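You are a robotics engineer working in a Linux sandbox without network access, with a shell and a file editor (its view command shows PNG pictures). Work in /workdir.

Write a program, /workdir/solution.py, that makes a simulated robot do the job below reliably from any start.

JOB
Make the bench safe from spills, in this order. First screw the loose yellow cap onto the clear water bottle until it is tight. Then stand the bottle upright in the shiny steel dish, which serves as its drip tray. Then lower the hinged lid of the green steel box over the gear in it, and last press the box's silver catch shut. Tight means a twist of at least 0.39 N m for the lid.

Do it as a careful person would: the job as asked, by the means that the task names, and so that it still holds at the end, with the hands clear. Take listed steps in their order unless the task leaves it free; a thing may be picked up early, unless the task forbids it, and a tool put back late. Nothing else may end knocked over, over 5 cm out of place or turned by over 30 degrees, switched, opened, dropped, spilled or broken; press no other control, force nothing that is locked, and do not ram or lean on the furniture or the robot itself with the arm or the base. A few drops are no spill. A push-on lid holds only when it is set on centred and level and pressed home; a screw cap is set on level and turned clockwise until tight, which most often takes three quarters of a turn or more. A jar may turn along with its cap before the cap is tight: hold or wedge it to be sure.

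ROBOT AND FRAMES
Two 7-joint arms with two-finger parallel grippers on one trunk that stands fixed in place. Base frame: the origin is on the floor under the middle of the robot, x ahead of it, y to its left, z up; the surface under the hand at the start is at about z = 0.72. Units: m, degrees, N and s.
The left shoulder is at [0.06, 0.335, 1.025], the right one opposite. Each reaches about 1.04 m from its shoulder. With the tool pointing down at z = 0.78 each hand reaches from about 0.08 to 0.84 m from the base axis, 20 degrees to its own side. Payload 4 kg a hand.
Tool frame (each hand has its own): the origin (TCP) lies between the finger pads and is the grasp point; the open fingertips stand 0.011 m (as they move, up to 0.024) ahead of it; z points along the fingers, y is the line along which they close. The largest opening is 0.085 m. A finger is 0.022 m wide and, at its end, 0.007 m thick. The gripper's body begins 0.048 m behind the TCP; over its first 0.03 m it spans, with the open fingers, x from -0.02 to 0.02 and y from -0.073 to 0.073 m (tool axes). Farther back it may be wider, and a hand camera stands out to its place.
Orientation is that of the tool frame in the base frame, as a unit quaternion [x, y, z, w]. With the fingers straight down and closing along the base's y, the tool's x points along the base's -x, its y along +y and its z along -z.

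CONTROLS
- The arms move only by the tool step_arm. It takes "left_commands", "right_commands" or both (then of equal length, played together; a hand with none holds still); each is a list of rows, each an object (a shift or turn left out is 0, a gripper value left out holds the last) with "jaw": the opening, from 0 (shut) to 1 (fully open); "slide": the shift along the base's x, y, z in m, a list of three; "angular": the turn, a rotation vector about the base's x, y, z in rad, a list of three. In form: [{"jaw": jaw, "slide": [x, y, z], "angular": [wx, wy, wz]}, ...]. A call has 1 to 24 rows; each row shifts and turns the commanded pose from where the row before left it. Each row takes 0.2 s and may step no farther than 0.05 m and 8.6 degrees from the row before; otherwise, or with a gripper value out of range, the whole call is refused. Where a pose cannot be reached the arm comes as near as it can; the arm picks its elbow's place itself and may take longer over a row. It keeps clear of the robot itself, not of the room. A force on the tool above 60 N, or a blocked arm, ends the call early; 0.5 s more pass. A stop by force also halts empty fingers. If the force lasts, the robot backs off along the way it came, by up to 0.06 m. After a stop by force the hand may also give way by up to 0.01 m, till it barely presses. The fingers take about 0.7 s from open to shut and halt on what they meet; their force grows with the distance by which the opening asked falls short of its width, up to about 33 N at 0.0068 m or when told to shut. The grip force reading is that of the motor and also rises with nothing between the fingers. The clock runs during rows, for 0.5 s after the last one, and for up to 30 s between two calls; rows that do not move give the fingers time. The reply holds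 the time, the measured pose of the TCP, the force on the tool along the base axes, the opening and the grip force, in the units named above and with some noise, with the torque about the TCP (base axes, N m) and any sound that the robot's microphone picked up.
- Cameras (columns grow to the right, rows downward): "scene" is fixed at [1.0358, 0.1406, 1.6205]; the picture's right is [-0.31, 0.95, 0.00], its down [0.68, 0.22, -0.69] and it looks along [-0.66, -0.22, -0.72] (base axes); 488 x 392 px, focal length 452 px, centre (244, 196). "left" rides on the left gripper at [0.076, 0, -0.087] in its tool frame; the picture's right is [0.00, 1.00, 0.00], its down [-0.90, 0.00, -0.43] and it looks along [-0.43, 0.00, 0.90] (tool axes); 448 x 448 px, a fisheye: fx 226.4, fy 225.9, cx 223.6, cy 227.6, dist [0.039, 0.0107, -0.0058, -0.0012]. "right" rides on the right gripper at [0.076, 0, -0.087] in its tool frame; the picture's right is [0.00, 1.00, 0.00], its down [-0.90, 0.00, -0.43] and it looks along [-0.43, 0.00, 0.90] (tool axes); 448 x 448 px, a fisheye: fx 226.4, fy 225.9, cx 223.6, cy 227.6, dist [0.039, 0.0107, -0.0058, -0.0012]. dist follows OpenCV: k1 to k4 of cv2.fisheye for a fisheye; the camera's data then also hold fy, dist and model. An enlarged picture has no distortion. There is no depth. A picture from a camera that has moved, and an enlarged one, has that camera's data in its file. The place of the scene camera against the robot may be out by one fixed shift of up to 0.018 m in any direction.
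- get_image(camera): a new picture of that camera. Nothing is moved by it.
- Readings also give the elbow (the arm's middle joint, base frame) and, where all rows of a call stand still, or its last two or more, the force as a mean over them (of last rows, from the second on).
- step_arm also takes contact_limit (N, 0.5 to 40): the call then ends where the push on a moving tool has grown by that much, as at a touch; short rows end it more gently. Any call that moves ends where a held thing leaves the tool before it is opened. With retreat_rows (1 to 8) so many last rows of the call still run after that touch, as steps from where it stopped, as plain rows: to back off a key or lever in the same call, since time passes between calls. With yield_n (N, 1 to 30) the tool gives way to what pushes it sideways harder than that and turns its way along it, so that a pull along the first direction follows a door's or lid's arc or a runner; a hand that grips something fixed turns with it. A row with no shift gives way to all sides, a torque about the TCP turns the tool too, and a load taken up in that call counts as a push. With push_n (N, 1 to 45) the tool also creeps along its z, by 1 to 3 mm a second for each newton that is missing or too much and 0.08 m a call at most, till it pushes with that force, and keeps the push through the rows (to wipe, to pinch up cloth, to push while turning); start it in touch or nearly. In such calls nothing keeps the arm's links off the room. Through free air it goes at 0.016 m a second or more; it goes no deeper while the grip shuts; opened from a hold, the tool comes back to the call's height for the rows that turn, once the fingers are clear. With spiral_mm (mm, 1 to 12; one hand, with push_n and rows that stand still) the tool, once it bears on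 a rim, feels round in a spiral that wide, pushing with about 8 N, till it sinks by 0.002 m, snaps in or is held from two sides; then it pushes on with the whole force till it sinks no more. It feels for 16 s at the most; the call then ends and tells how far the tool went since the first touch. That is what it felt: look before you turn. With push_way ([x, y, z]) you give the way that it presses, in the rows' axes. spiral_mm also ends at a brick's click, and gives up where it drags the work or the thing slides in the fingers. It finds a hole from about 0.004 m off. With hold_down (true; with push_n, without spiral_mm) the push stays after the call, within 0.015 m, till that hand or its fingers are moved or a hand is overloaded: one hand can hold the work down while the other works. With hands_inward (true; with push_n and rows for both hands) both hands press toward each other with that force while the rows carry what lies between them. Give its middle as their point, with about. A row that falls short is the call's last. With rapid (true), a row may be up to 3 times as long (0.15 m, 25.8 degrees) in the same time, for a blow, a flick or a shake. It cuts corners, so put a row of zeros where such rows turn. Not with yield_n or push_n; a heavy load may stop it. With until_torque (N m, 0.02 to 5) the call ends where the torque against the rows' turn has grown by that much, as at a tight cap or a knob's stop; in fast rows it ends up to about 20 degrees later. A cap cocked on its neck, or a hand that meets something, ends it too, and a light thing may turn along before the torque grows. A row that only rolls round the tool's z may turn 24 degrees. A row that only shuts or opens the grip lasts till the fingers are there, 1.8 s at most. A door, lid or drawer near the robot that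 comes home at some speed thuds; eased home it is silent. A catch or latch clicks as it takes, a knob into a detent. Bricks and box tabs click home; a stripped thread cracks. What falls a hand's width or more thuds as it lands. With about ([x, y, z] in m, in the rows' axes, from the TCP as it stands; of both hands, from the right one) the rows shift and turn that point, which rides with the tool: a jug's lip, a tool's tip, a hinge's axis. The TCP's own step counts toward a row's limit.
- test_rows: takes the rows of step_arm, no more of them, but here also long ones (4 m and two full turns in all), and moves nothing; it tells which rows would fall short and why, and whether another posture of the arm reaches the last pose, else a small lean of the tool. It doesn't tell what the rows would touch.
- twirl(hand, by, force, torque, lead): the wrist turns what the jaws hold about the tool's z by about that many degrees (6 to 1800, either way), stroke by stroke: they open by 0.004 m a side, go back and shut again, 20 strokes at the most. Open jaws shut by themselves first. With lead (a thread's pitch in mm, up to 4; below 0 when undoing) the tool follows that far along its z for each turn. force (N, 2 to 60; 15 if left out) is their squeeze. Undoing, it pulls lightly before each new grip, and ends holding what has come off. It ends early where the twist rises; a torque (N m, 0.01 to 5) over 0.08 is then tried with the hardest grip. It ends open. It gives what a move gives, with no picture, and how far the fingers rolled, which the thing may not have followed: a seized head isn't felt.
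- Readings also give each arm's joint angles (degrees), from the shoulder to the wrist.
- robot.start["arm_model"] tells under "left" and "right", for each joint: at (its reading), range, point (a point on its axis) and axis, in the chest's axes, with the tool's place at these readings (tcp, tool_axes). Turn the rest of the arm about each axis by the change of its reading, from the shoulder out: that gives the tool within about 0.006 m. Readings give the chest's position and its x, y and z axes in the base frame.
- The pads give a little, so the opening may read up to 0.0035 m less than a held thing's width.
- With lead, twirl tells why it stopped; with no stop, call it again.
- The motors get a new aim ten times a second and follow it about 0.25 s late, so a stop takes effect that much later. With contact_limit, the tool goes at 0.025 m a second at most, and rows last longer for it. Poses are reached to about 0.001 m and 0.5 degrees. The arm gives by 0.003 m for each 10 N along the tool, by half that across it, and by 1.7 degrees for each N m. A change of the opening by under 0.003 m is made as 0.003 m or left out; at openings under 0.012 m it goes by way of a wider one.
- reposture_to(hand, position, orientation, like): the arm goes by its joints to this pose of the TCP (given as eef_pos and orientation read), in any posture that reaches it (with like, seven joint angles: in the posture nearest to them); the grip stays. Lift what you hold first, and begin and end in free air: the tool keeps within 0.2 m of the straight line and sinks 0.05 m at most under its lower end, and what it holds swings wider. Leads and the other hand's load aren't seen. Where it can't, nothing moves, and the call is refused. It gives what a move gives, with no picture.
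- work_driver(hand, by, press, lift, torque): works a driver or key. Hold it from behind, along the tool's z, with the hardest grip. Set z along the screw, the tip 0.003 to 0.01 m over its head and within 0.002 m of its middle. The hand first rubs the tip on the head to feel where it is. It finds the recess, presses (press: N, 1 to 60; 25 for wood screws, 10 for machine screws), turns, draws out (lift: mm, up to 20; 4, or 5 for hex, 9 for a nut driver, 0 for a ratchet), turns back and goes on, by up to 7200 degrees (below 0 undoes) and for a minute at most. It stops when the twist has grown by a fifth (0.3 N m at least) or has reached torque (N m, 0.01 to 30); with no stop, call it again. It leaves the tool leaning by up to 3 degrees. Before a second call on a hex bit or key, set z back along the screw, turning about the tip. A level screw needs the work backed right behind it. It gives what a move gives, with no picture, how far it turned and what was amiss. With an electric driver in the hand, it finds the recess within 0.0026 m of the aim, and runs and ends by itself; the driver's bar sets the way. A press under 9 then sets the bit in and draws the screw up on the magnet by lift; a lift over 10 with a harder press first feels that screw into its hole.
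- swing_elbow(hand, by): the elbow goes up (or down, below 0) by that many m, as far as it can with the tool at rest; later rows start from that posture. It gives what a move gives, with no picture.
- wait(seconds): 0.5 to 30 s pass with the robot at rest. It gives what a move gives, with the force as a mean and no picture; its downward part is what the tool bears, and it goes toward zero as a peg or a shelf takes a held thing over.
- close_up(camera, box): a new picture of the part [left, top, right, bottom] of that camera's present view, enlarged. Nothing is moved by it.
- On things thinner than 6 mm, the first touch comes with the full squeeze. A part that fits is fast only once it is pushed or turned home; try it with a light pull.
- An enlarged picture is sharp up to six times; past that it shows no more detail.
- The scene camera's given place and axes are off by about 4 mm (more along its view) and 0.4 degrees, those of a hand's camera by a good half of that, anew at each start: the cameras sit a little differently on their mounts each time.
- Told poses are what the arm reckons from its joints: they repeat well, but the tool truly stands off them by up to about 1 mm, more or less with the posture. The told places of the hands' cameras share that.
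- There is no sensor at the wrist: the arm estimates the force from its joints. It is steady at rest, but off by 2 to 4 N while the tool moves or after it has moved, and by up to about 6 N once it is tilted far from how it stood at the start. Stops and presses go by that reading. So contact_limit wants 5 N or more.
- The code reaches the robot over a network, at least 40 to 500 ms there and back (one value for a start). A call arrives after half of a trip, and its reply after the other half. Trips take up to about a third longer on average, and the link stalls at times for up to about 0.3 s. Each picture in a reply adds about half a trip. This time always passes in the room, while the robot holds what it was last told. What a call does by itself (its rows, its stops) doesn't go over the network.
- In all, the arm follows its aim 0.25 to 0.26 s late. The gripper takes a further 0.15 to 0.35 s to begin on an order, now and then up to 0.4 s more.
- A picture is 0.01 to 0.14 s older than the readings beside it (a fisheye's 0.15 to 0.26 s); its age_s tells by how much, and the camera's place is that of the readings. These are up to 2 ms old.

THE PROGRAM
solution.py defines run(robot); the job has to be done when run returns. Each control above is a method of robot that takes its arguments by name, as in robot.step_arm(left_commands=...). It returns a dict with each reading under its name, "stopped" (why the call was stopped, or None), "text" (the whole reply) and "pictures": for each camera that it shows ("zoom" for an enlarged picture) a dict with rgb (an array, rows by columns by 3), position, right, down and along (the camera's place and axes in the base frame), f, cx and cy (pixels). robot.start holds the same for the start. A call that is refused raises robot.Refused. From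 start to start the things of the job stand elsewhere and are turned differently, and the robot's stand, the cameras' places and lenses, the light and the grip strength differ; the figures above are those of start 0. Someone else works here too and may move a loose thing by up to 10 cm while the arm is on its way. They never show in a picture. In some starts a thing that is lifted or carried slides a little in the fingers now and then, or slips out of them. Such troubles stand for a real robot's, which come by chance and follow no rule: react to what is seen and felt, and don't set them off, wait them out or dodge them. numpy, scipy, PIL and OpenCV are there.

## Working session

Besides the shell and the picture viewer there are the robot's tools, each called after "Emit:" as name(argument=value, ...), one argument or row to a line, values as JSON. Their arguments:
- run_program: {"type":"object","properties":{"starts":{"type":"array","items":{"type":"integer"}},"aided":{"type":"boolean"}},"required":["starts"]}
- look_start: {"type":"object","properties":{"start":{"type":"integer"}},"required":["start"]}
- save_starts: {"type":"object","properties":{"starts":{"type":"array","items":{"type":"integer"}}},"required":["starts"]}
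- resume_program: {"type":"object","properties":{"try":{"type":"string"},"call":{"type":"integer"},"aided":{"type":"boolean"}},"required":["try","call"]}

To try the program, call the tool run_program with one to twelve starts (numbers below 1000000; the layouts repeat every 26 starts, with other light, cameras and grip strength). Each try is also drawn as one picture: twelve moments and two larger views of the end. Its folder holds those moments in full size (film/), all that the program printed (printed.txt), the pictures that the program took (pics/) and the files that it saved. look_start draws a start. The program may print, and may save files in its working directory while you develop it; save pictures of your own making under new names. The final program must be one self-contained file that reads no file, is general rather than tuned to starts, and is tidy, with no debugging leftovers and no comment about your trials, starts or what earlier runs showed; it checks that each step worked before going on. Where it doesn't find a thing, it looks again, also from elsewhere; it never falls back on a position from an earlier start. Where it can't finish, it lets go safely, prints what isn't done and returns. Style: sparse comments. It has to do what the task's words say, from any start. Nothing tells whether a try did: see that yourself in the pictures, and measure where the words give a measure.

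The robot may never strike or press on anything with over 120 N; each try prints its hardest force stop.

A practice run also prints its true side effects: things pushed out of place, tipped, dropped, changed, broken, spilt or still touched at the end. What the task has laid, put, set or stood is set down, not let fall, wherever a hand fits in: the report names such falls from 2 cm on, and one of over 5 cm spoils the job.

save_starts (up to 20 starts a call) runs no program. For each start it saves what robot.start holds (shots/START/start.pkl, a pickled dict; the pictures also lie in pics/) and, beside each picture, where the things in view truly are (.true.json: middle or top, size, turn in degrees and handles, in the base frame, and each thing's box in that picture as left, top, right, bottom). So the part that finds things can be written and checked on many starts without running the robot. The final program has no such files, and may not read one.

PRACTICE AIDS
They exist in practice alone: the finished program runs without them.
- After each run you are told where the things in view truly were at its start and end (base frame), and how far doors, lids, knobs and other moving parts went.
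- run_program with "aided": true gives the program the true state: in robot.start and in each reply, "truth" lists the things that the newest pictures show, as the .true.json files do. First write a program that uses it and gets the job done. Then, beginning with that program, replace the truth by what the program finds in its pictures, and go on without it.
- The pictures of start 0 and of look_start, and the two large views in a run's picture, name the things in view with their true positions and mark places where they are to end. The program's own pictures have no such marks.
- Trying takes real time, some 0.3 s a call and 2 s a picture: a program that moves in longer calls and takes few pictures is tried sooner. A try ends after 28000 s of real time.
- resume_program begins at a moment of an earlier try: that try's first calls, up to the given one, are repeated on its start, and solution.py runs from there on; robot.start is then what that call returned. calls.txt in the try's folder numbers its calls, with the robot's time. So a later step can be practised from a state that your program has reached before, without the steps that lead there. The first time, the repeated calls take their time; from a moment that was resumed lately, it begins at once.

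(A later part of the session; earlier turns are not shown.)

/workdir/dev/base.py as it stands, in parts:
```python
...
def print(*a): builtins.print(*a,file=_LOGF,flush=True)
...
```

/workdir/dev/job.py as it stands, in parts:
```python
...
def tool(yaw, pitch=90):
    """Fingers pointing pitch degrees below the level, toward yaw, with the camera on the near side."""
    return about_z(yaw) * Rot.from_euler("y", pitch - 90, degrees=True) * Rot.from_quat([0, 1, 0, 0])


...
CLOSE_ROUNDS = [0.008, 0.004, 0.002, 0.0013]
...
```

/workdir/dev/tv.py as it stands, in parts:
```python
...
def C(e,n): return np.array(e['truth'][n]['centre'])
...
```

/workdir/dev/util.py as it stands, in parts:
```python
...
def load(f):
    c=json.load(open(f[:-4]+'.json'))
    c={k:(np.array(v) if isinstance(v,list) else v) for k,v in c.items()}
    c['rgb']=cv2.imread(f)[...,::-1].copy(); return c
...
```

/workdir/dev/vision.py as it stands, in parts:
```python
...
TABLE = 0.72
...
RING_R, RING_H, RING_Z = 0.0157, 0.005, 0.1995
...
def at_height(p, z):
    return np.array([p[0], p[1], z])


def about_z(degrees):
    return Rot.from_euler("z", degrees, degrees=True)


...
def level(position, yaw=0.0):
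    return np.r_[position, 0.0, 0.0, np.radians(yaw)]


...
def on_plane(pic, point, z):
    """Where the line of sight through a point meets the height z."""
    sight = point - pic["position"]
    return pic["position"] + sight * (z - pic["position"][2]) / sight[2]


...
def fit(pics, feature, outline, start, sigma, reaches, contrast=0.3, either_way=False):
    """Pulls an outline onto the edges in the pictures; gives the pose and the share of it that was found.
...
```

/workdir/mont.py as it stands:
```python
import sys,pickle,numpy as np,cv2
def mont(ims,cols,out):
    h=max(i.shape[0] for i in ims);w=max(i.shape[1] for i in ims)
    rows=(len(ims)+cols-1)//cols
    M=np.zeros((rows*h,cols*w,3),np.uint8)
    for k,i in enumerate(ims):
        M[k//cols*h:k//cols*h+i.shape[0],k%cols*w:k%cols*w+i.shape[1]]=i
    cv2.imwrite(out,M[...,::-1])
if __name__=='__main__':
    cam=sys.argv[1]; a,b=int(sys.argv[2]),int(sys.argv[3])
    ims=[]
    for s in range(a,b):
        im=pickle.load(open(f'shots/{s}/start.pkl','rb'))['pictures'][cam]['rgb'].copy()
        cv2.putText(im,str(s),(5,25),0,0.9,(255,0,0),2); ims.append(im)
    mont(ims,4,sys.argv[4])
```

```bash
cd /workdir && ls runs | tail -30; ls runs/023_start21; grep -n -E "seat_cap|TRUE lid|PRINT|measure_neck" runs/023_start21/dev.txt | cut -c1-260 | head -90
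```

```text
016_start1
016_start2
017_start10
017_start2
017_start3
017_start4
017_start5
017_start6
017_start7
017_start9
018_start11
018_start12
019_start12
019_start13
019_start14
020_start15
020_start16
020_start17
020_start18
020_start19
020_start20
021_start17
022_start17
023_start21
023_start22
023_start23
023_start24
023_start25
023_start26
023_start34
calls.txt
dev.txt
film
film.png
log.pkl
pics
printed.txt
solution.py
5:TRUE lid [420.0, 0.0, 726.0, 0.0]
55:CALL 57 measure_neck step_arm left t 79.8 [0.5376, -0.0075, 1.022] w 0.0851 F [-1.9, 1.5, -2.1] j [44, 42, 24, 52, -16, 90, -34] 
56:CALL 58 measure_neck step_arm left t 81.7 [0.5498, -0.0605, 1.0012] w 0.0851 F [-1.5, 1.2, -0.7] j [48, 49, 30, 42, -22, 93, -74] 
57:FIT measure_neck 31 yellow [ 0.5487 -0.0591  0.9147] d [-1.6  1.3 -4.8] rot [0. 0. 0.] q 0.79
58:CALL 61 measure_neck step_arm left t 88.2 [0.5496, -0.0605, 0.9991] w 0.0851 F [-1.6, 2.7, 1.1] j [38, 48, -3, 42, 2, 90, 96] 
59:FIT measure_neck 33 yellow [ 0.5504 -0.0556  0.9149] d [ 0.1  4.8 -4.6] rot [0. 0. 0.] q 0.88
73:CALL 80 seat_cap step_arm left t 115.1 [0.5493, -0.0572, 0.9996] w 0.0317 F [-2.0, 1.8, -0.5] j [38, 48, -2, 43, 1, 90, 96] 
74:TRUE lid [549.0, -57.0, 982.0, 0.0]
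75:FIT seat_cap/line_up_cap/cap_in_hand 41 yellow [ 0.547  -0.0583  0.9862] d [-2.3 -1.1  4.6] rot [ 0.  -0.6  0. ] q 0.78
76:FIT seat_cap/line_up_cap 41 yellow [ 0.5499 -0.0573  0.9195] d [0.4 0.  0. ] rot [0. 0. 0.] q 0.88
77:CALL 83 seat_cap/line_up_cap step_arm left t 118.0 [0.5527, -0.0571, 0.9666] w 0.0317 F [-2.0, 1.2, 0.9] j [37, 48, -2, 47, 2, 85, 96] 
78:TRUE lid [552.0, -57.0, 949.0, 0.0]
79:FIT seat_cap/line_up_cap/cap_in_hand 43 yellow [ 0.5505 -0.0576  0.9532] d [-2.2 -0.5  4.6] rot [ 0.  -0.9  0. ] q 0.75
80:FIT seat_cap/line_up_cap 43 yellow [ 0.5498 -0.057   0.9195] d [0.3 0.4 0. ] rot [0. 0. 0.] q 0.81
81:CALL 86 seat_cap/line_up_cap step_arm left t 120.0 [0.5519, -0.056, 0.9679] w 0.0317 F [-0.4, 2.4, 0.3] j [37, 48, -2, 48, 2, 84, 96] 
82:FIT seat_cap/line_up_cap/cap_in_hand 45 yellow [ 0.5499 -0.0564  0.9539] d [-2.  -0.4  4. ] rot [ 0.  -0.6 -0. ] q 0.78
83:FIT seat_cap/line_up_cap 45 yellow [ 0.5498 -0.0572  0.9195] d [ 0.2  0.1 -0. ] rot [0. 0. 0.] q 0.79
84:CALL 89 seat_cap/line_up_cap step_arm left t 122.2 [0.5518, -0.057, 0.9671] w 0.0317 F [-1.4, 2.9, -0.4] j [37, 48, -2, 48, 2, 84, 96] 
85:FIT seat_cap/line_up_cap/cap_in_hand 47 yellow [ 0.5496 -0.0574  0.9531] d [-2.2 -0.4  4. ] rot [ 0. -1. -0.] q 0.78
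86:FIT seat_cap/line_up_cap 47 yellow [ 0.55   -0.0569  0.9195] d [ 0.4  0.5 -0. ] rot [0. 0. 0.] q 0.81
87:CALL 92 seat_cap/line_up_cap step_arm left t 124.3 [0.552, -0.0559, 0.9682] w 0.0317 F [-1.0, 2.5, 0.1] j [37, 48, -2, 47, 2, 85, 96] 
88:FIT seat_cap/line_up_cap/cap_in_hand 49 yellow [ 0.5503 -0.0565  0.954 ] d [-1.8 -0.6  3.8] rot [ 0.  -0.7 -0. ] q 0.78
89:FIT seat_cap/line_up_cap 49 yellow [ 0.5501 -0.057   0.9195] d [ 0.6  0.4 -0. ] rot [0. 0. 0.] q 0.79
90:CALL 95 seat_cap/line_up_cap step_arm left t 126.4 [0.5514, -0.0569, 0.9671] w 0.0317 F [-1.1, 1.8, -0.1] j [37, 48, -2, 48, 2, 84, 96] 
91:CALL 96 seat_cap step_arm left t 129.1 [0.5523, -0.0573, 0.9576] w 0.0317 F [-1.8, 1.1, -0.4] j [37, 48, -2, 48, 2, 83, 96] EXTRA ["stopped in row 9 (left hand): the force on the tool changed by as much as was asked; the commanded pose now lies on the row's
92:CALL 97 seat_cap step_arm left t 130.3 [0.552, -0.057, 0.9718] w 0.0317 F [-2.0, 0.0, -1.7] j [37, 48, -2, 47, 2, 85, 96] 
93:TRUE lid [552.0, -57.0, 953.0, 0.0]
94:FIT seat_cap/line_up_cap/cap_in_hand 51 yellow [ 0.5504 -0.0579  0.9572] d [-1.6 -0.9  3.4] rot [-0.  -0.3  0. ] q 0.78
95:FIT seat_cap/line_up_cap 51 yellow [ 0.5501 -0.0573  0.9195] d [ 0.5  0.1 -0. ] rot [0. 0. 0.] q 0.79
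96:CALL 100 seat_cap/line_up_cap step_arm left t 132.4 [0.552, -0.0561, 0.9684] w 0.0317 F [-1.3, 1.5, -1.4] j [37, 48, -2, 47, 2, 85, 96] 
97:TRUE lid [552.0, -56.0, 950.0, 0.0]
98:FIT seat_cap/line_up_cap/cap_in_hand 53 yellow [ 0.5497 -0.0566  0.9541] d [-2.3 -0.5  3.7] rot [-0.  -0.5  0. ] q 0.76
99:FIT seat_cap/line_up_cap 53 yellow [ 0.5497 -0.057   0.9195] d [ 0.2  0.3 -0. ] rot [0. 0. 0.] q 0.79
100:CALL 103 seat_cap step_arm left t 136.0 [0.5519, -0.0562, 0.9578] w 0.0317 F [-1.4, 2.5, 0.2] j [37, 48, -3, 49, 2, 83, 96] EXTRA ["stopped in row 9 (left hand): the force on the tool changed by as much as was asked; the commanded pose now lies on the row'
101:CALL 104 seat_cap step_arm left t 137.2 [0.5516, -0.0561, 0.9716] w 0.0317 F [-1.0, 1.7, -0.4] j [37, 48, -3, 47, 2, 85, 96] 
102:TRUE lid [551.0, -56.0, 954.0, 0.0]
103:FIT seat_cap/line_up_cap/cap_in_hand 55 yellow [ 0.5497 -0.0568  0.9575] d [-1.9 -0.6  3.9] rot [ 0.  -0.5 -0. ] q 0.79
104:FIT seat_cap/line_up_cap 55 yellow [ 0.55   -0.0572  0.9195] d [ 0.5  0.2 -0. ] rot [0. 0. 0.] q 0.79
105:CALL 107 seat_cap/line_up_cap step_arm left t 139.3 [0.5515, -0.0561, 0.9678] w 0.0317 F [-1.1, 1.9, -1.3] j [37, 48, -3, 48, 2, 84, 96] 
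106:TRUE lid [552.0, -56.0, 949.0, 0.0]
107:FIT seat_cap/line_up_cap/cap_in_hand 57 yellow [ 0.5497 -0.0567  0.9535] d [-1.8 -0.6  3.7] rot [ 0.  -0.8  0. ] q 0.76
108:FIT seat_cap/line_up_cap 57 yellow [ 0.5501 -0.0569  0.9195] d [ 0.5  0.4 -0. ] rot [0. 0. 0.] q 0.79
109:CALL 110 seat_cap step_arm left t 142.8 [0.5524, -0.0566, 0.9576] w 0.0317 F [-1.2, 0.3, 0.0] j [37, 48, -3, 49, 2, 83, 96] EXTRA ["stopped in row 8 (left hand): the force on the tool changed by as much as was asked; the commanded pose now lies on the row'
110:CALL 111 seat_cap step_arm left t 148.9 [0.5498, -0.0567, 0.9512] w 0.0317 F [0.2, 1.5, -0.7] j [37, 48, -3, 51, 2, 81, 96] EXTRA ['the left tool went since the first touch: [-0.0027, 0.0002, -0.0064]', 'stopped in row 3 (left hand): it sank and bears agai
111:CALL 112 seat_cap step_arm left t 150.9 [0.5498, -0.0567, 0.9641] w 0.0317 F [-2.1, 1.6, -0.6] j [37, 48, -3, 49, 3, 83, 96] 
112:PRINT Trying to screw the cap on: the cap does not go onto the neck
121:TRUE lid [419.0, 1.0, 726.0, 0.0]
159:CALL 167 measure_neck step_arm left t 251.9 [0.538, -0.0054, 1.0218] w 0.0851 F [-2.2, 1.7, -0.4] j [44, 42, 25, 52, -17, 90, -33] 
160:CALL 168 measure_neck step_arm left t 253.9 [0.5497, -0.0582, 1.0] w 0.0851 F [-2.5, 1.5, -1.0] j [49, 49, 31, 43, -23, 92, -73] 
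161:FIT measure_neck 81 yellow [ 0.5501 -0.0607  0.916 ] d [-1.3 -1.1 -3.5] rot [0. 0. 0.] q 0.86
162:CALL 171 measure_neck step_arm left t 260.5 [0.5523, -0.0601, 1.001] w 0.0851 F [-2.2, 1.4, -1.2] j [38, 48, -1, 40, 1, 91, 97] 
163:FIT measure_neck 83 yellow [ 0.5515 -0.0595  0.9181] d [ 0.1  0.1 -1.4] rot [0. 0. 0.] q 0.79
177:CALL 190 seat_cap step_arm left t 285.8 [0.5512, -0.0602, 0.9998] w 0.0317 F [-2.4, 2.2, -1.0] j [38, 48, -1, 41, 1, 91, 96] 
178:TRUE lid [550.0, -61.0, 982.0, 0.0]
179:FIT seat_cap/line_up_cap/cap_in_hand 91 yellow [ 0.5476 -0.0621  0.9885] d [-3.6 -1.9  6.7] rot [ 0.  -1.2  0. ] q 0.72
180:FIT seat_cap/line_up_cap 91 yellow [ 0.5511 -0.0601  0.9195] d [ 0.3 -0.   0. ] rot [0. 0. 0.] q 0.81
181:CALL 193 seat_cap/line_up_cap step_arm left t 288.8 [0.5549, -0.0588, 0.9654] w 0.0317 F [-0.5, 0.9, -0.8] j [37, 49, -2, 46, 1, 85, 96] 
182:TRUE lid [554.0, -59.0, 947.0, 0.0]
183:FIT seat_cap/line_up_cap/cap_in_hand 93 yellow [ 0.5514 -0.0601  0.9539] d [-3.4 -1.3  6.5] rot [-0.  -1.1  0. ] q 0.76
184:FIT seat_cap/line_up_cap 93 yellow [ 0.5511 -0.0595  0.9196] d [0.3 0.6 0.1] rot [0. 0. 0.] q 0.86
185:CALL 196 seat_cap/line_up_cap step_arm left t 290.8 [0.5545, -0.0578, 0.9657] w 0.0317 F [-0.3, 0.5, -0.8] j [37, 48, -2, 47, 1, 84, 96] 
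186:FIT seat_cap/line_up_cap/cap_in_hand 95 yellow [ 0.5511 -0.0598  0.9536] d [-3.4 -1.9  5.9] rot [ 0.  -0.5  0. ] q 0.76
187:FIT seat_cap/line_up_cap 95 yellow [ 0.5514 -0.0598  0.9196] d [0.6 0.3 0.1] rot [0. 0. 0.] q 0.83
188:CALL 199 seat_cap step_arm left t 294.3 [0.554, -0.0579, 0.9576] w 0.0317 F [-1.1, 1.9, -0.6] j [37, 49, -2, 48, 1, 83, 96] EXTRA ["stopped in row 8 (left hand): the force on the tool changed by as much as was asked; the commanded pose now lies on the row'
189:CALL 200 seat_cap step_arm left t 295.5 [0.5545, -0.058, 0.972] w 0.0317 F [-0.6, 2.1, -0.1] j [37, 48, -2, 46, 1, 86, 96] 
190:TRUE lid [554.0, -59.0, 953.0, 0.0]
191:FIT seat_cap/line_up_cap/cap_in_hand 97 yellow [ 0.5511 -0.0596  0.9601] d [-3.4 -1.6  6.1] rot [-0.  -0.9  0. ] q 0.78
192:FIT seat_cap/line_up_cap 97 yellow [ 0.5512 -0.0596  0.9196] d [0.3 0.5 0.1] rot [0. 0. 0.] q 0.83
193:CALL 203 seat_cap/line_up_cap step_arm left t 297.6 [0.5544, -0.0581, 0.9649] w 0.0317 F [-1.6, 0.7, -0.4] j [37, 49, -2, 47, 2, 85, 96] 
194:TRUE lid [554.0, -59.0, 947.0, 0.0]
195:FIT seat_cap/line_up_cap/cap_in_hand 99 yellow [ 0.5511 -0.0596  0.9535] d [-3.3 -1.5  6.6] rot [-0.  -0.9  0. ] q 0.75
196:FIT seat_cap/line_up_cap 99 yellow [ 0.5512 -0.0596  0.9196] d [0.4 0.5 0.1] rot [0. 0. 0.] q 0.81
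197:CALL 206 seat_cap step_arm left t 300.9 [0.5542, -0.0579, 0.9574] w 0.0317 F [-0.8, 0.0, 0.8] j [37, 49, -2, 48, 2, 83, 96] EXTRA ["stopped in row 7 (left hand): the force on the tool changed by as much as was asked; the commanded pose now lies on the row'
198:CALL 207 seat_cap step_arm left t 302.1 [0.5544, -0.0584, 0.9717] w 0.0317 F [-0.3, 1.4, -0.4] j [37, 48, -2, 46, 2, 86, 96] 
199:TRUE lid [554.0, -59.0, 953.0, 0.0]
200:FIT seat_cap/line_up_cap/cap_in_hand 101 yellow [ 0.5513 -0.0597  0.9599] d [-3.1 -1.3  6.2] rot [-0.  -0.7  0. ] q 0.79
201:FIT seat_cap/line_up_cap 101 yellow [ 0.5512 -0.0595  0.9196] d [0.4 0.6 0.1] rot [0. 0. 0.] q 0.81
202:CALL 210 seat_cap/line_up_cap step_arm left t 304.2 [0.5548, -0.0573, 0.9645] w 0.0317 F [-0.3, 2.2, 0.0] j [37, 49, -2, 47, 2, 84, 96] 
203:TRUE lid [554.0, -58.0, 947.0, 0.0]
204:FIT seat_cap/line_up_cap/cap_in_hand 103 yellow [ 0.5516 -0.0589  0.9537] d [-3.2 -1.6  7.2] rot [ 0.  -0.5  0. ] q 0.78
205:FIT seat_cap/line_up_cap 103 yellow [ 0.5513 -0.0595  0.9196] d [0.4 0.6 0.1] rot [0. 0. 0.] q 0.83
206:CALL 213 seat_cap/line_up_cap step_arm left t 306.3 [0.5545, -0.0583, 0.9647] w 0.0317 F [0.0, 2.1, 0.1] j [37, 49, -2, 47, 2, 85, 96] 
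207:FIT seat_cap/line_up_cap/cap_in_hand 105 yellow [ 0.5515 -0.0601  0.9533] d [-3.  -1.7  6.6] rot [ 0.  -0.7 -0. ] q 0.76
208:FIT seat_cap/line_up_cap 105 yellow [ 0.5515 -0.0598  0.9196] d [0.7 0.3 0.1] rot [0. 0. 0.] q 0.83
209:CALL 216 seat_cap step_arm left t 309.8 [0.5544, -0.0582, 0.9576] w 0.0317 F [-0.4, 2.4, -0.2] j [37, 49, -2, 48, 2, 84, 96] EXTRA ["stopped in row 8 (left hand): the force on the tool changed by as much as was asked; the commanded pose now lies on the row
210:CALL 217 seat_cap step_arm left t 315.7 [0.5515, -0.059, 0.951] w 0.0312 F [-1.9, 1.9, -1.0] j [37, 48, -3, 50, 2, 82, 96] EXTRA ['the left tool went since the first touch: [-0.0029, -0.0005, -0.0064]', 'stopped in row 3 (left hand): it sank and bears agai
211:CALL 218 seat_cap step_arm left t 316.9 [0.5513, -0.0591, 0.9658] w 0.0312 F [-1.7, 2.3, -0.8] j [37, 48, -3, 47, 2, 84, 96] 
212:PRINT Trying to screw the cap on: the cap does not go onto the neck
221:TRUE lid [419.0, 1.0, 726.0, 0.0]
259:CALL 273 measure_neck step_arm left t 418.9 [0.5389, -0.0032, 1.0206] w 0.0851 F [-0.6, 2.8, 0.2] j [44, 42, 25, 52, -17, 91, -33] 
```

```bash
cd /workdir && for d in runs/019_* runs/020_* runs/023_*; do echo "== $d"; grep -E "FIT measure_neck" $d/dev.txt | head -2 | cut -d' ' -f2- | sed 's/.*\] d/d/' | tr '\n' ' '; echo; grep -E "FIT seat_cap/line_up_cap/cap_in_hand" $d/dev.txt | head -3 | sed 's/.*\] d/d/' | tr '\n' ' '; echo; grep -E "CALL [0-9]+ seat_cap step_arm.*EXTRA" $d/dev.txt | cut -d' ' -f7-10 | tr '\n' ' '; echo; done; cat dev/v.py; cat dev/t8.py
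```

```text
== runs/019_start12
d [-1.9 -0.4 -0.2] rot [0. 0. 0.] q 0.90 d [-1.9  0.6 -0.9] rot [0. 0. 0.] q 0.88 
d [-1.3 -0.1  0. ] rot [ 0.  -3.1 -0. ] q 0.69 d [-1.1  0.  -0.3] rot [ 0.  -2.7  0. ] q 0.75 d [-1.4 -0.  -0.3] rot [ 0.  -2.6 -0. ] q 0.76 
125.3 [0.4696, -0.14, 0.9514] 
== runs/019_start13
d [-1.8 -1.3 -1.2] rot [0. 0. 0.] q 0.88 d [-0.1 -2.5 -0.6] rot [0. 0. 0.] q 0.88 
d [-1.4 -1.1  2.3] rot [ 0. -3. -0.] q 0.78 d [-1.8 -0.7  2.8] rot [ 0.  -2.5  0. ] q 0.75 
115.1 [0.5203, -0.0908, 0.95] 
== runs/019_start14
d [-3.2 -1.5 -1.3] rot [0. 0. 0.] q 0.88 d [ 3.1  0.5 -2.3] rot [0. 0. 0.] q 0.86 
d [1.5 2.  0.8] rot [ 0.  -1.5  0. ] q 0.78 d [1.  1.4 0.8] rot [-0.  -1.7  0. ] q 0.75 d [0.7 2.  0.9] rot [ 0.  -1.9  0. ] q 0.79 
105.8 [0.479, -0.1327, 0.9486] 
== runs/020_start15
d [-0.8 -1.7 -2.6] rot [0. 0. 0.] q 0.90 d [ 1.7  1.3 -3.4] rot [0. 0. 0.] q 0.93 
d [ 0.1  1.5 -2.3] rot [-0.  -1.4 -0. ] q 0.76 d [ 0.4  1.2 -1.1] rot [ 0.  -0.8  0. ] q 0.75 
114.3 [0.4329, -0.1593, 0.9509] 
== runs/020_start16
d [ 0.6 -2.8 -6.6] rot [0. 0. 0.] q 0.88 d [ 1.2 -2.8 -4.9] rot [0. 0. 0.] q 0.88 
d [-0.3 -0.2  1.6] rot [ 0.  -1.6 -0. ] q 0.74 d [-0.7  0.2  1.7] rot [ 0.  -0.9  0. ] q 0.76 d [-0.5  0.1  1.4] rot [ 0.  -0.9  0. ] q 0.74 
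123.6 [0.5818, -0.0218, 0.9569] 134.4 [0.5824, -0.0226, 0.957] 145.5 [0.5819, -0.0218, 0.9567] 150.7 [0.58, -0.0239, 0.9505] 
== runs/020_start17
d [ 0.4 -3.3 -2.3] rot [0. 0. 0.] q 0.90 d [-0.5  1.6 -2.8] rot [0. 0. 0.] q 0.90 
d [-1.1 -0.7  1.4] rot [-0.  -2.6  0. ] q 0.89 d [-1.2 -0.2  2.5] rot [-0.   0.9 -0. ] q 0.88 d [-1.6 -0.3  1.6] rot [ 0.  -1.8  0. ] q 0.89 
336.4 [0.4567, -0.1578, 0.9573] 343.2 [0.4569, -0.1585, 0.9572] 348.3 [0.4569, -0.1591, 0.9572] 365.7 [0.4569, -0.1592, 0.957] 507.4 [0.4586, -0.1572, 0.9576] 519.8 [0.4592, -0.1568, 0.9577] 528.5 [0.459, -0.1577, 0.9579] 545.9 [0.4581, -0.1571, 0.9576] 695.2 [0.4607, -0.1556, 0.9575] 708.5 [0.4607, -0.1551, 0.9576] 715.5 [0.4602, -0.1558, 0.9575] 733.2 [0.46, -0.1567, 0.9576] 884.9 [0.4635, -0.1528, 0.9573] 893.5 [0.4631, -0.1533, 0.9575] 898.5 [0.4628, -0.1534, 0.9573] 915.9 [0.463, -0.1539, 0.9573] 
== runs/020_start18
d [ 2.9 -4.8  3. ] rot [0. 0. 0.] q 0.93 d [-0.   2.7  2.8] rot [0. 0. 0.] q 0.95 
d [1.1 0.  1.7] rot [ 0.  -0.7 -0. ] q 0.74 d [0.9 0.1 3. ] rot [ 0.  -0.4  0. ] q 0.75 
113.5 [0.3697, -0.2117, 0.9483] 
== runs/020_start19
d [ 0.8  0.5 -1.2] rot [0. 0. 0.] q 0.88 d [ 0.7  5.1 -1.3] rot [0. 0. 0.] q 0.88 
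d [-0.7  0.3  0.1] rot [ 0.  -1.2  0. ] q 0.75 d [-0.3  0.4  0.4] rot [-0.  -0.5  0. ] q 0.79 d [-0.6  0.1  0.1] rot [-0.  -0.3  0. ] q 0.78 
99.3 [0.5007, -0.1082, 0.9521] 
== runs/020_start20
d [-0.9 -0.4 -5. ] rot [0. 0. 0.] q 0.95 d [ 0.7  3.4 -5. ] rot [0. 0. 0.] q 0.95 
d [-0.5  0.7  0.5] rot [-0.  -1.3  0. ] q 0.81 d [-0.1  0.6  0.9] rot [-0.  -0.1 -0. ] q 0.83 
149.6 [0.3902, -0.099, 0.9497] 
== runs/023_start21
d [-1.6  1.3 -4.8] rot [0. 0. 0.] q 0.79 d [ 0.1  4.8 -4.6] rot [0. 0. 0.] q 0.88 
d [-2.3 -1.1  4.6] rot [ 0.  -0.6  0. ] q 0.78 d [-2.2 -0.5  4.6] rot [ 0.  -0.9  0. ] q 0.75 d [-2.  -0.4  4. ] rot [ 0.  -0.6 -0. ] q 0.78 
129.1 [0.5523, -0.0573, 0.9576] 136.0 [0.5519, -0.0562, 0.9578] 142.8 [0.5524, -0.0566, 0.9576] 148.9 [0.5498, -0.0567, 0.9512] 294.3 [0.554, -0.0579, 0.9576] 300.9 [0.5542, -0.0579, 0.9574] 309.8 [0.5544, -0.0582, 0.9576] 315.7 [0.5515, -0.059, 0.951] 458.5 [0.5553, -0.059, 0.9575] 465.4 [0.5544, -0.0584, 0.9577] 474.6 [0.5545, -0.0591, 0.9575] 480.3 [0.5515, -0.0598, 0.9512] 626.8 [0.5556, -0.0604, 0.9575] 640.7 [0.5553, -0.0604, 0.9574] 647.9 [0.5553, -0.06, 0.9573] 654.3 [0.5527, -0.0601, 0.9508] 
== runs/023_start22



== runs/023_start23



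== runs/023_start24
d [-0.6  0.2 -1. ] rot [0. 0. 0.] q 0.90 d [-0.5  2.4 -1.2] rot [0. 0. 0.] q 0.93 
d [-0.3  0.6  0.1] rot [-0.  -1.1  0. ] q 0.75 d [-0.   0.3  0.4] rot [ 0.  -0.4 -0. ] q 0.72 
255.3 [0.4209, -0.1793, 0.95] 
== runs/023_start25
d [-6.   2.6 -1.5] rot [0. 0. 0.] q 0.90 d [ 3.   2.6 -1.4] rot [0. 0. 0.] q 0.93 
d [-0.3  0.6 -0.2] rot [ 0.  -2.8  0. ] q 0.81 d [-0.4  0.8 -0.4] rot [ 0.  -0.3 -0. ] q 0.76 d [-0.6  0.7 -1.1] rot [ 0.  -0.6 -0. ] q 0.79 
110.8 [0.4191, -0.179, 0.951] 
== runs/023_start26
d [-2.1  5.8 -1.6] rot [0. 0. 0.] q 0.90 d [ 0.4  5.  -2. ] rot [0. 0. 0.] q 0.90 


== runs/023_start34
d [-5.5  1.5 -4.3] rot [0. 0. 0.] q 0.90 d [ 2.7  3.4 -4.2] rot [0. 0. 0.] q 0.95 
d [ 1.   1.5 -0.7] rot [-0.  -1.6  0. ] q 0.78 d [ 0.9  1.7 -0.8] rot [ 0.  -0.7  0. ] q 0.79 d [ 0.7  1.5 -1.1] rot [-0.  -0.9  0. ] q 0.79 
96.3 [0.3979, -0.1099, 0.9507] 
import sys,pickle,cv2,numpy as np
sys.path.insert(0,'/workdir')
from mont import mont
# usage: v.py out cols dir idx,idx,...  [dir idx...]
out,cols=sys.argv[1],int(sys.argv[2]); ims=[]
a=sys.argv[3:]
for d,ix in zip(a[::2],a[1::2]):
    L=pickle.load(open(d+'/log.pkl','rb'))
    for i in ix.split(','):
        e=L[int(i)]; im=cv2.resize(e['pic']['rgb'],(448,448)); cv2.putText(im,d.split('start')[-1]+' #'+i+' '+e['tag'][-34:],(5,18),0,0.5,(255,0,0),2); ims.append(im)
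mont(ims,cols,out)
from tv import *
ims=[]
for d,ix,ix2 in [('018_start11',[61,64],[3,7,9,11,13,15]),('018_start12',[54,60],[6,10,12,14,16,18])]:
    L=pickle.load(open('/workdir/runs/'+d+'/log.pkl','rb'))
    for i in ix+ix2:
        e=L[i]; P=C(e,'lid') if i in ix else at_height(C(e,'water bottle'),TABLE+RING_Z); o=capped_outline if i in ix else ring_outline
        for off in ([0,0,0],[0.004,-0.004,-0.006]):
            p,q=fit([e['pic']],yellow,o,level(P+off),[0.008,0.008,0.008,0,0,0],[0.012,0.008,0.004,0.002,0.002])
            print(d,i,(p[:3]-P)*1000,round(q,2))
        ims.append(draw(e['pic'],o,p))
mont([cv2.resize(i,(336,336)) for i in ims],4,'/workdir/pics/a.png')
```

```bash
cd /workdir && python3 dev/v.py /tmp/a.png 3 runs/023_start21 31,33,43,81,83,93
```

```text
(no output)
```

View /tmp/a.png

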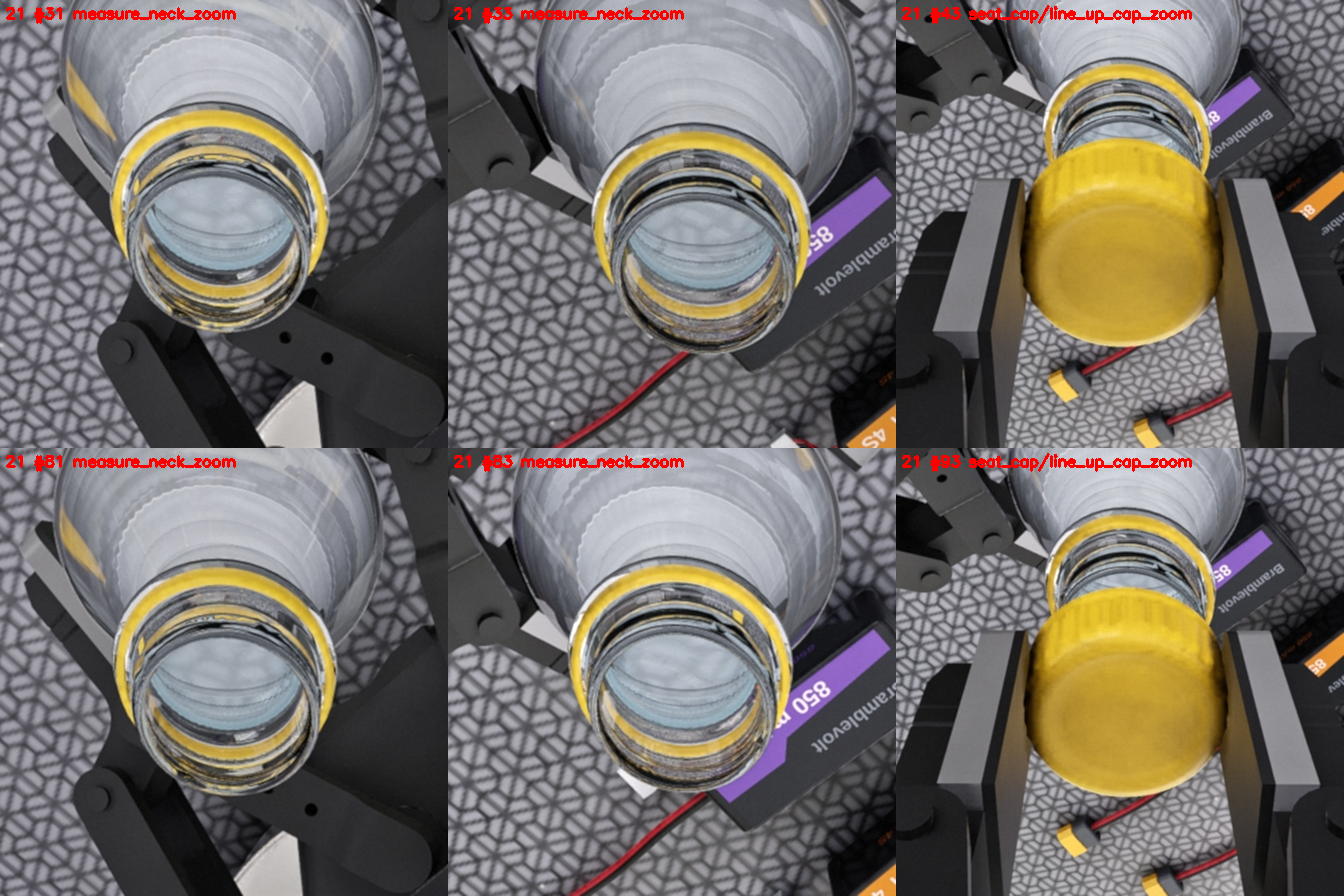

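```bash
cd /workdir && cat dev/tv.py && cat > dev/t9.py <<'E'
from tv import *
import re,glob
exec(open('/workdir/dev/job.py').read())
rows=[]
for d in sorted(glob.glob('/workdir/runs/019_*')+glob.glob('/workdir/runs/020_*')+glob.glob('/workdir/runs/023_*')+glob.glob('/workdir/runs/018_*')):
    L=pickle.load(open(d+'/log.pkl','rb'))
    mn=[i for i,e in enumerate(L) if e['tag']=='measure_neck_zoom']
    lu=[i for i,e in enumerate(L) if e['tag'].endswith('line_up_cap_zoom')]
    if not lu or d.endswith('17'): continue
    mn=[i for i in mn if i<lu[0]][-2:]
    def P(i,shift):
        e=L[i]; p={k:np.asarray(v) if isinstance(v,list) else v for k,v in e['pic'].items()}; r=Rot.from_quat(e['pose'][1])
        return dict(p,position=p['position']+r.apply(shift)),np.array(e['pose'][0]),r
    T=open(d+'/dev.txt').read().split('\n')
    g=[l for l in T if 'shut_on_cap' in l and 'pick_cap/shut' in l and int(l.split()[1])<L[lu[0]]['call']][-1]
    hang=float(re.search(r'\[(.*?)\]',g).group(1).split(',')[2])-0.7265
    seen=[]
    for i in mn:
        pic,pos,r=P(i,np.zeros(3)); ring=at_height(pos,TABLE+RING_Z)
        pose,q=fit([pic],yellow,ring_outline,level(ring),[0.01,0.01,0.01,0,0,0],[0.012,*CLOSE_ROUNDS])
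        seen.append((pose[:3],on_plane(pic,pose[:3],ring[2]),r,pic))
    nA=at_height(np.mean([s[0] for s in seen],0),TABLE+RING_Z); sA=np.mean([s[2].inv().apply(nA-s[0]) for s in seen],0)
    nB=np.mean([s[1] for s in seen],0); sB=np.mean([s[2].inv().apply(nB-s[1]) for s in seen],0)
    sight=seen[1][2].inv().apply(nB-seen[1][3]['position']); sight/=sight[2]
    def cap(i,s):
        pic,pos,r=P(i,s)
        guess=np.r_[pos+r.apply([0,0,0.018]),(r*tool(0).inv()).as_rotvec()]
        return fit([pic],yellow,cap_outline,guess,[0.006,0.002,0.006,0,0.2,0],[0.012,*CLOSE_ROUNDS])[0][:3],pic,pos,r
    c,pic,pos,r=cap(lu[0],sB); k=c[2]-(pos[2]-hang); sC=sB+k*sight
    i=lu[1]; e=L[i]; tr=(C(e,'lid')-C(e,'water bottle'))[:2]
    out=[]
    for s,n,mode in ((sA,nA,'A'),(sB,nB,'B'),(sC,nB,'C'),(sC,nB,'D'),(sC,nB,'E')):
        c,pic,pos,r=cap(i,s)
        if mode=='B': c=on_plane(pic,c,pos[2]-hang)
        if mode in'AE': n=fit([pic],yellow,ring_outline,level(n),[0.002,0.002,0.0007,0,0,0],CLOSE_ROUNDS[1:])[0][:3]
        if mode=='D': n=on_plane(pic,fit([pic],yellow,ring_outline,level(n),[0.004,0.004,0.008,0,0,0],CLOSE_ROUNDS[1:])[0][:3],n[2])
        err=about_z(-45).apply(np.r_[(c-n)[:2]-tr,0])[:2]*1000; out+=list(err)
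    rows.append(out); print(d[-11:],'hang %.1f k %.1f sAz %.1f'%(hang*1000,k*1000,sA[2]*1000),np.round(out,1), 'ntrue',np.round((nB-C(e,'water bottle'))[:2]*1000,1))
rows=np.array(rows); print('mean',rows.mean(0).round(2)); print('std',rows.std(0).round(2))
E
cd dev && python3 t9.py
```

```text
import sys,glob,pickle,time
sys.path.insert(0,'/workdir/dev'); sys.path.insert(0,'/workdir')
from vision import *
from mont import mont
np.set_printoptions(precision=1,suppress=True,linewidth=200)
DIRS=sorted(glob.glob('/workdir/runs/017_*'))+['/workdir/runs/016_start1']
def logs(dirs=None):
    for d in dirs or DIRS:
        yield d.split('start')[-1],pickle.load(open(d+'/log.pkl','rb'))
def get(L,tag,k=-1):
    e=[e for e in L if e['tag']==tag]; return e[k] if e else None
def C(e,n): return np.array(e['truth'][n]['centre'])
def draw(pic,outline,pose,im=None,col=(255,0,0)):
    im=pic['rgb'].copy() if im is None else im
    for u,v in edge_normals(pic,outline,pose)[1]: cv2.circle(im,(int(round(u*8)),int(round(v*8))),8,col,-1,shift=3)
    return im
def calib(L):
    Q=[];R=[]
    for tag in ['ring180','ring0']:
        e=get(L,tag+'_zoom',0); P=at_height(C(e,'water bottle'),TABLE+RING_Z)
        p,q=fit([e['pic']],yellow,ring_outline,level(P),[.01,.01,.01,0,0,0],[0.007,0.004,0.002,0.0012]); Q.append(p[:3]); R.append(Rot.from_quat(e['pose'][1]))
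    neck=at_height(np.mean(Q,0),TABLE+RING_Z)
    return np.mean([r.inv().apply(neck-q) for r,q in zip(R,Q)],0),neck-P
def cp(e,t): return dict(e['pic'],position=e['pic']['position']+Rot.from_quat(e['pose'][1]).apply(t))Traceback (most recent call last):
  File "/workdir/dev/t9.py", line 15, in <module>
    g=[l for l in T if 'shut_on_cap' in l and 'pick_cap/shut' in l and int(l.split()[1])<L[lu[0]]['call']][-1]
      ~~~~~~~~~~~~~~~~~~~~~~~~~~~~~~~~~~~~~~~~~~~~~~~~~~~~~~~~~~~~~~~~~~~~~~~~~~~~~~~~~~~~~~~~~~~~~~~~~~~~^^^^
IndexError: list index out of range
```

```bash
cd /workdir/dev && sed -i "s/if 'shut_on_cap' in l and 'pick_cap\/shut' in l and/if l.startswith('CALL') and ' pick_cap' in l and 'w 0.03' in l and ', 0.74' in l and/" t9.py && python3 t9.py; grep -E "pick_cap|seat_cap" ../runs/020_start16/dev.txt | cut -c1-200 | head -50
```

```text
018_start11 hang 17.7 k 0.6 sAz 2.1 [-0.1  1.  -0.4  0.9 -0.7  0.9 -0.8  1.  -0.6  1. ] ntrue [ 0.3 -0.3]
018_start12 hang 18.2 k -0.7 sAz -1.6 [-0.9  0.7 -0.5  0.8 -0.5  0.8 -0.3  0.7 -0.5  0.7] ntrue [-1.2 -1.2]
019_start12 hang 17.9 k -0.6 sAz -0.4 [ 0.   0.7 -0.5  0.8 -0.1  0.8 -0.   0.7 -0.1  0.7] ntrue [-1.1 -1.6]
019_start13 hang 17.5 k 1.0 sAz -0.7 [-0.9  0.2  0.4  0.1 -0.2  0.1 -0.2  0.2 -0.3  0.2] ntrue [-1.1 -0.4]
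019_start14 hang 17.6 k -1.5 sAz -1.8 [0.2 0.8 0.  0.5 0.5 0.5 0.5 0.8 0.3 0.8] ntrue [-0.3 -0.4]
020_start15 hang 18.0 k -5.3 sAz -3.0 [-0.  -0.2 -1.4 -0.3 -0.8 -0.2 -1.  -0.3 -0.8 -0.3] ntrue [-0.2 -0.2]
020_start16 hang 17.5 k -4.6 sAz -5.7 [-0.7  0.2 -1.4  0.1 -0.2  0.2  0.4  0.1 -0.3  0.2] ntrue [ 0.  -0.5]
020_start18 hang 17.5 k 3.9 sAz 2.8 [-1.  -0.4  2.  -0.4 -0.5 -0.6 -0.5 -0.4 -0.6 -0.4] ntrue [ 0.2 -0.2]
020_start19 hang 18.7 k -0.4 sAz -1.1 [-0.5 -0.1  0.1 -0.1 -0.1 -0.1 -0.1 -0.1 -0.2 -0.1] ntrue [0.7 0.7]
020_start20 hang 16.9 k -5.5 sAz -5.1 [-0.5  0.4 -1.5  0.3 -0.2  0.4 -0.6  0.4 -0.6  0.4] ntrue [-0.2  1.1]
023_start21 hang 18.2 k 0.2 sAz -4.5 [-2.7  0.6 -0.1  0.7 -0.1  0.7 -0.7  0.7 -0.9  0.7] ntrue [-0.5  0.6]
023_start24 hang 17.0 k -2.3 sAz -1.3 [-0.7 -0.6 -1.5 -0.2 -1.1 -0.3 -1.1 -0.6 -1.  -0.6] ntrue [0.  1.2]
023_start25 hang 18.1 k -1.5 sAz -1.4 [-0.5  0.3 -0.9  0.4 -0.4  0.3 -0.6  0.3 -0.5  0.3] ntrue [-0.2  0.2]
023_start34 hang 17.8 k -5.1 sAz -4.2 [-0.5  0.2 -2.1  0.1 -0.5 -0.1 -1.   0.2 -0.8  0.1] ntrue [0.  0.9]
mean [-0.6  0.2 -0.6  0.3 -0.3  0.2 -0.4  0.2 -0.5  0.3]
std [0.7 0.5 1.  0.4 0.4 0.5 0.5 0.5 0.3 0.5]
CALL 62 pick_cap step_arm left t 94.9 [0.5813, -0.0185, 0.9989] w 0.0524 F [0.1, -1.1, 0.6] j [33, 48, -2, 41, 2, 91, 100] 
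CALL 63 pick_cap step_arm left t 97.3 [0.4187, 0.0525, 1.0] w 0.0524 F [0.2, 0.1, -0.3] j [33, 22, -7, 88, 3, 70, 110] 
CALL 64 pick_cap step_arm left t 98.9 [0.4178, 0.0521, 0.8694] w 0.0524 F [0.2, -1.4, 0.8] j [32, 31, -8, 100, 5, 49, 108] 
FIT pick_cap/measure_cap 33 yellow [0.4186 0.0489 0.7287] d [ 0.3 -3.4  2.2] rot [0. 0. 0.] q 1.00
CALL 67 pick_cap step_arm left t 100.5 [0.4194, 0.0489, 0.7899] w 0.0524 F [0.1, -0.8, 1.0] j [35, 40, -5, 103, 5, 37, 107] 
FIT pick_cap/measure_cap 35 yellow [0.4182 0.0489 0.7287] d [-1.  -0.4  2.2] rot [0. 0. 0.] q 1.00
CALL 70 pick_cap step_arm left t 102.0 [0.4186, 0.0495, 0.7706] w 0.0524 F [0.6, -1.0, 0.4] j [35, 42, -4, 104, 6, 34, 107] 
FIT pick_cap/measure_cap 37 yellow [0.4184 0.0489 0.7287] d [-0.7 -0.5  2.2] rot [0. 0. 0.] q 1.00
CALL 73 pick_cap step_arm left t 107.0 [0.4192, 0.0492, 0.7408] w 0.0524 F [0.0, -1.1, 1.7] j [35, 45, -4, 105, 6, 30, 107] EXTRA ["stopped in row 19 (left hand): the force on the tool changed by as m
CALL 74 pick_cap step_arm left t 107.8 [0.4198, 0.0502, 0.7441] w 0.0524 F [-0.1, -1.6, 0.9] j [35, 45, -4, 105, 6, 30, 106] 
CALL 75 pick_cap step_arm left t 109.3 [0.4193, 0.0503, 0.744] w 0.0316 F [-0.1, -1.4, 0.9] j [35, 45, -5, 104, 6, 31, 106] 
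CALL 76 pick_cap step_arm left t 112.7 [0.4192, 0.0499, 1.0008] w 0.0316 F [0.9, -1.7, 1.6] j [32, 23, -8, 87, 4, 71, 109] 
CALL 77 seat_cap step_arm left t 115.2 [0.5808, -0.0228, 0.9993] w 0.0316 F [0.5, -1.0, -0.1] j [33, 49, -3, 40, 2, 91, 100] 
FIT seat_cap/line_up_cap/cap_in_hand 39 yellow [ 0.5804 -0.023   0.9829] d [-0.3 -0.2  1.6] rot [ 0.  -1.6 -0. ] q 0.74
FIT seat_cap/line_up_cap 39 yellow [ 0.5811 -0.0226  0.9194] d [ 0.2  0.3 -0.1] rot [0. 0. 0.] q 0.88
CALL 80 seat_cap/line_up_cap step_arm left t 117.3 [0.5822, -0.023, 0.9705] w 0.0316 F [-0.2, -1.2, 0.1] j [33, 49, -3, 45, 2, 86, 100] 
FIT seat_cap/line_up_cap/cap_in_hand 41 yellow [ 0.5815 -0.0229  0.9542] d [-0.7  0.2  1.7] rot [ 0.  -0.9  0. ] q 0.76
FIT seat_cap/line_up_cap 41 yellow [ 0.5811 -0.0225  0.9194] d [ 0.3  0.3 -0.1] rot [0. 0. 0.] q 0.86
CALL 83 seat_cap/line_up_cap step_arm left t 118.7 [0.5821, -0.023, 0.9695] w 0.0316 F [0.1, -1.2, 0.0] j [33, 49, -3, 45, 2, 86, 100] 
FIT seat_cap/line_up_cap/cap_in_hand 43 yellow [ 0.5816 -0.0229  0.9529] d [-0.5  0.1  1.4] rot [ 0.  -0.9  0. ] q 0.74
FIT seat_cap/line_up_cap 43 yellow [ 0.5811 -0.0226  0.9194] d [ 0.3  0.3 -0.1] rot [0. 0. 0.] q 0.88
CALL 86 seat_cap/line_up_cap step_arm left t 120.3 [0.5814, -0.0226, 0.9704] w 0.0316 F [0.7, -1.5, 0.0] j [33, 49, -3, 45, 2, 86, 100] 
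FIT seat_cap/line_up_cap/cap_in_hand 45 yellow [ 0.5808 -0.0227  0.9535] d [-0.5 -0.1  1.1] rot [-0.  -0.8  0. ] q 0.72
FIT seat_cap/line_up_cap 45 yellow [ 0.581  -0.0227  0.9194] d [ 0.2  0.1 -0.1] rot [0. 0. 0.] q 0.88
CALL 89 seat_cap step_arm left t 123.6 [0.5818, -0.0218, 0.9569] w 0.0316 F [0.3, -1.6, 1.2] j [33, 49, -3, 47, 2, 84, 100] EXTRA ["stopped in row 10 (left hand): the force on the tool changed by as m
CALL 90 seat_cap step_arm left t 124.8 [0.5815, -0.022, 0.9711] w 0.0316 F [0.5, -2.1, -0.1] j [33, 49, -3, 45, 2, 86, 100] 
FIT seat_cap/line_up_cap/cap_in_hand 47 yellow [ 0.5809 -0.0221  0.9546] d [-0.6 -0.   1.5] rot [ 0.  -0.8 -0. ] q 0.79
FIT seat_cap/line_up_cap 47 yellow [ 0.581  -0.0227  0.9194] d [ 0.2  0.1 -0.1] rot [0. 0. 0.] q 0.88
CALL 93 seat_cap/line_up_cap step_arm left t 126.2 [0.5808, -0.023, 0.9698] w 0.0316 F [0.4, -2.0, 0.0] j [33, 49, -3, 46, 2, 86, 100] 
FIT seat_cap/line_up_cap/cap_in_hand 49 yellow [ 0.5805 -0.0227  0.9533] d [-0.3  0.4  1.5] rot [-0.  -0.4  0. ] q 0.78
FIT seat_cap/line_up_cap 49 yellow [ 0.5813 -0.0224  0.9194] d [ 0.5  0.4 -0.1] rot [0. 0. 0.] q 0.86
CALL 96 seat_cap/line_up_cap step_arm left t 127.6 [0.5824, -0.0223, 0.9698] w 0.0316 F [0.4, -1.4, 0.1] j [33, 49, -3, 45, 2, 86, 100] 
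FIT seat_cap/line_up_cap/cap_in_hand 51 yellow [ 0.5817 -0.0223  0.9533] d [-0.7  0.   1.5] rot [ 0.  -0.9  0. ] q 0.76
FIT seat_cap/line_up_cap 51 yellow [ 0.5811 -0.0224  0.9194] d [ 0.3  0.4 -0.1] rot [0. 0. 0.] q 0.88
CALL 99 seat_cap/line_up_cap step_arm left t 129.0 [0.5823, -0.0224, 0.9699] w 0.0316 F [0.4, -1.4, 0.2] j [33, 49, -3, 45, 2, 86, 100] 
FIT seat_cap/line_up_cap/cap_in_hand 53 yellow [ 0.5817 -0.0223  0.9534] d [-0.5  0.1  1.5] rot [ 0. -1. -0.] q 0.76
FIT seat_cap/line_up_cap 53 yellow [ 0.5811 -0.0224  0.9194] d [ 0.3  0.4 -0.1] rot [0. 0. 0.] q 0.88
CALL 102 seat_cap/line_up_cap step_arm left t 130.3 [0.5807, -0.0228, 0.9698] w 0.0316 F [0.3, -1.0, 0.4] j [33, 49, -3, 46, 2, 86, 100] 
FIT seat_cap/line_up_cap/cap_in_hand 55 yellow [ 0.5804 -0.0229  0.9536] d [-0.3 -0.1  1.8] rot [-0.  -0.6 -0. ] q 0.78
FIT seat_cap/line_up_cap 55 yellow [ 0.5812 -0.0226  0.9194] d [ 0.4  0.3 -0.1] rot [0. 0. 0.] q 0.88
CALL 105 seat_cap/line_up_cap step_arm left t 131.8 [0.5824, -0.0222, 0.9695] w 0.0316 F [0.5, -0.9, 0.7] j [33, 49, -3, 45, 2, 86, 100] 
CALL 106 seat_cap step_arm left t 134.4 [0.5824, -0.0226, 0.957] w 0.0316 F [-1.1, -1.3, 2.3] j [33, 49, -3, 47, 2, 84, 100] EXTRA ["stopped in row 10 (left hand): the force on the tool changed by as 
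CALL 107 seat_cap step_arm left t 135.6 [0.5823, -0.0223, 0.9707] w 0.0316 F [0.4, -0.9, 1.5] j [33, 49, -3, 45, 2, 86, 100] 
FIT seat_cap/line_up_cap/cap_in_hand 57 yellow [ 0.5817 -0.0224  0.9541] d [-0.5 -0.1  1.4] rot [-0.  -1.3 -0. ] q 0.78
FIT seat_cap/line_up_cap 57 yellow [ 0.5811 -0.0226  0.9194] d [ 0.3  0.2 -0.1] rot [0. 0. 0.] q 0.88
CALL 110 seat_cap/line_up_cap step_arm left t 137.1 [0.5823, -0.0223, 0.9705] w 0.0316 F [0.5, -1.0, 1.5] j [33, 49, -3, 45, 2, 86, 100] 
FIT seat_cap/line_up_cap/cap_in_hand 59 yellow [ 0.5817 -0.0225  0.9542] d [-0.6 -0.1  1.7] rot [ 0.  -0.9  0. ] q 0.76
FIT seat_cap/line_up_cap 59 yellow [ 0.5811 -0.0226  0.9194] d [ 0.3  0.2 -0.1] rot [0. 0. 0.] q 0.88
CALL 113 seat_cap/line_up_cap step_arm left t 138.4 [0.5806, -0.0227, 0.9693] w 0.0316 F [0.8, -0.7, 1.4] j [33, 49, -3, 46, 2, 86, 100] 
FIT seat_cap/line_up_cap/cap_in_hand 61 yellow [ 0.5802 -0.0227  0.9532] d [-0.3  0.1  1.9] rot [ 0.  -0.5  0. ] q 0.75
```

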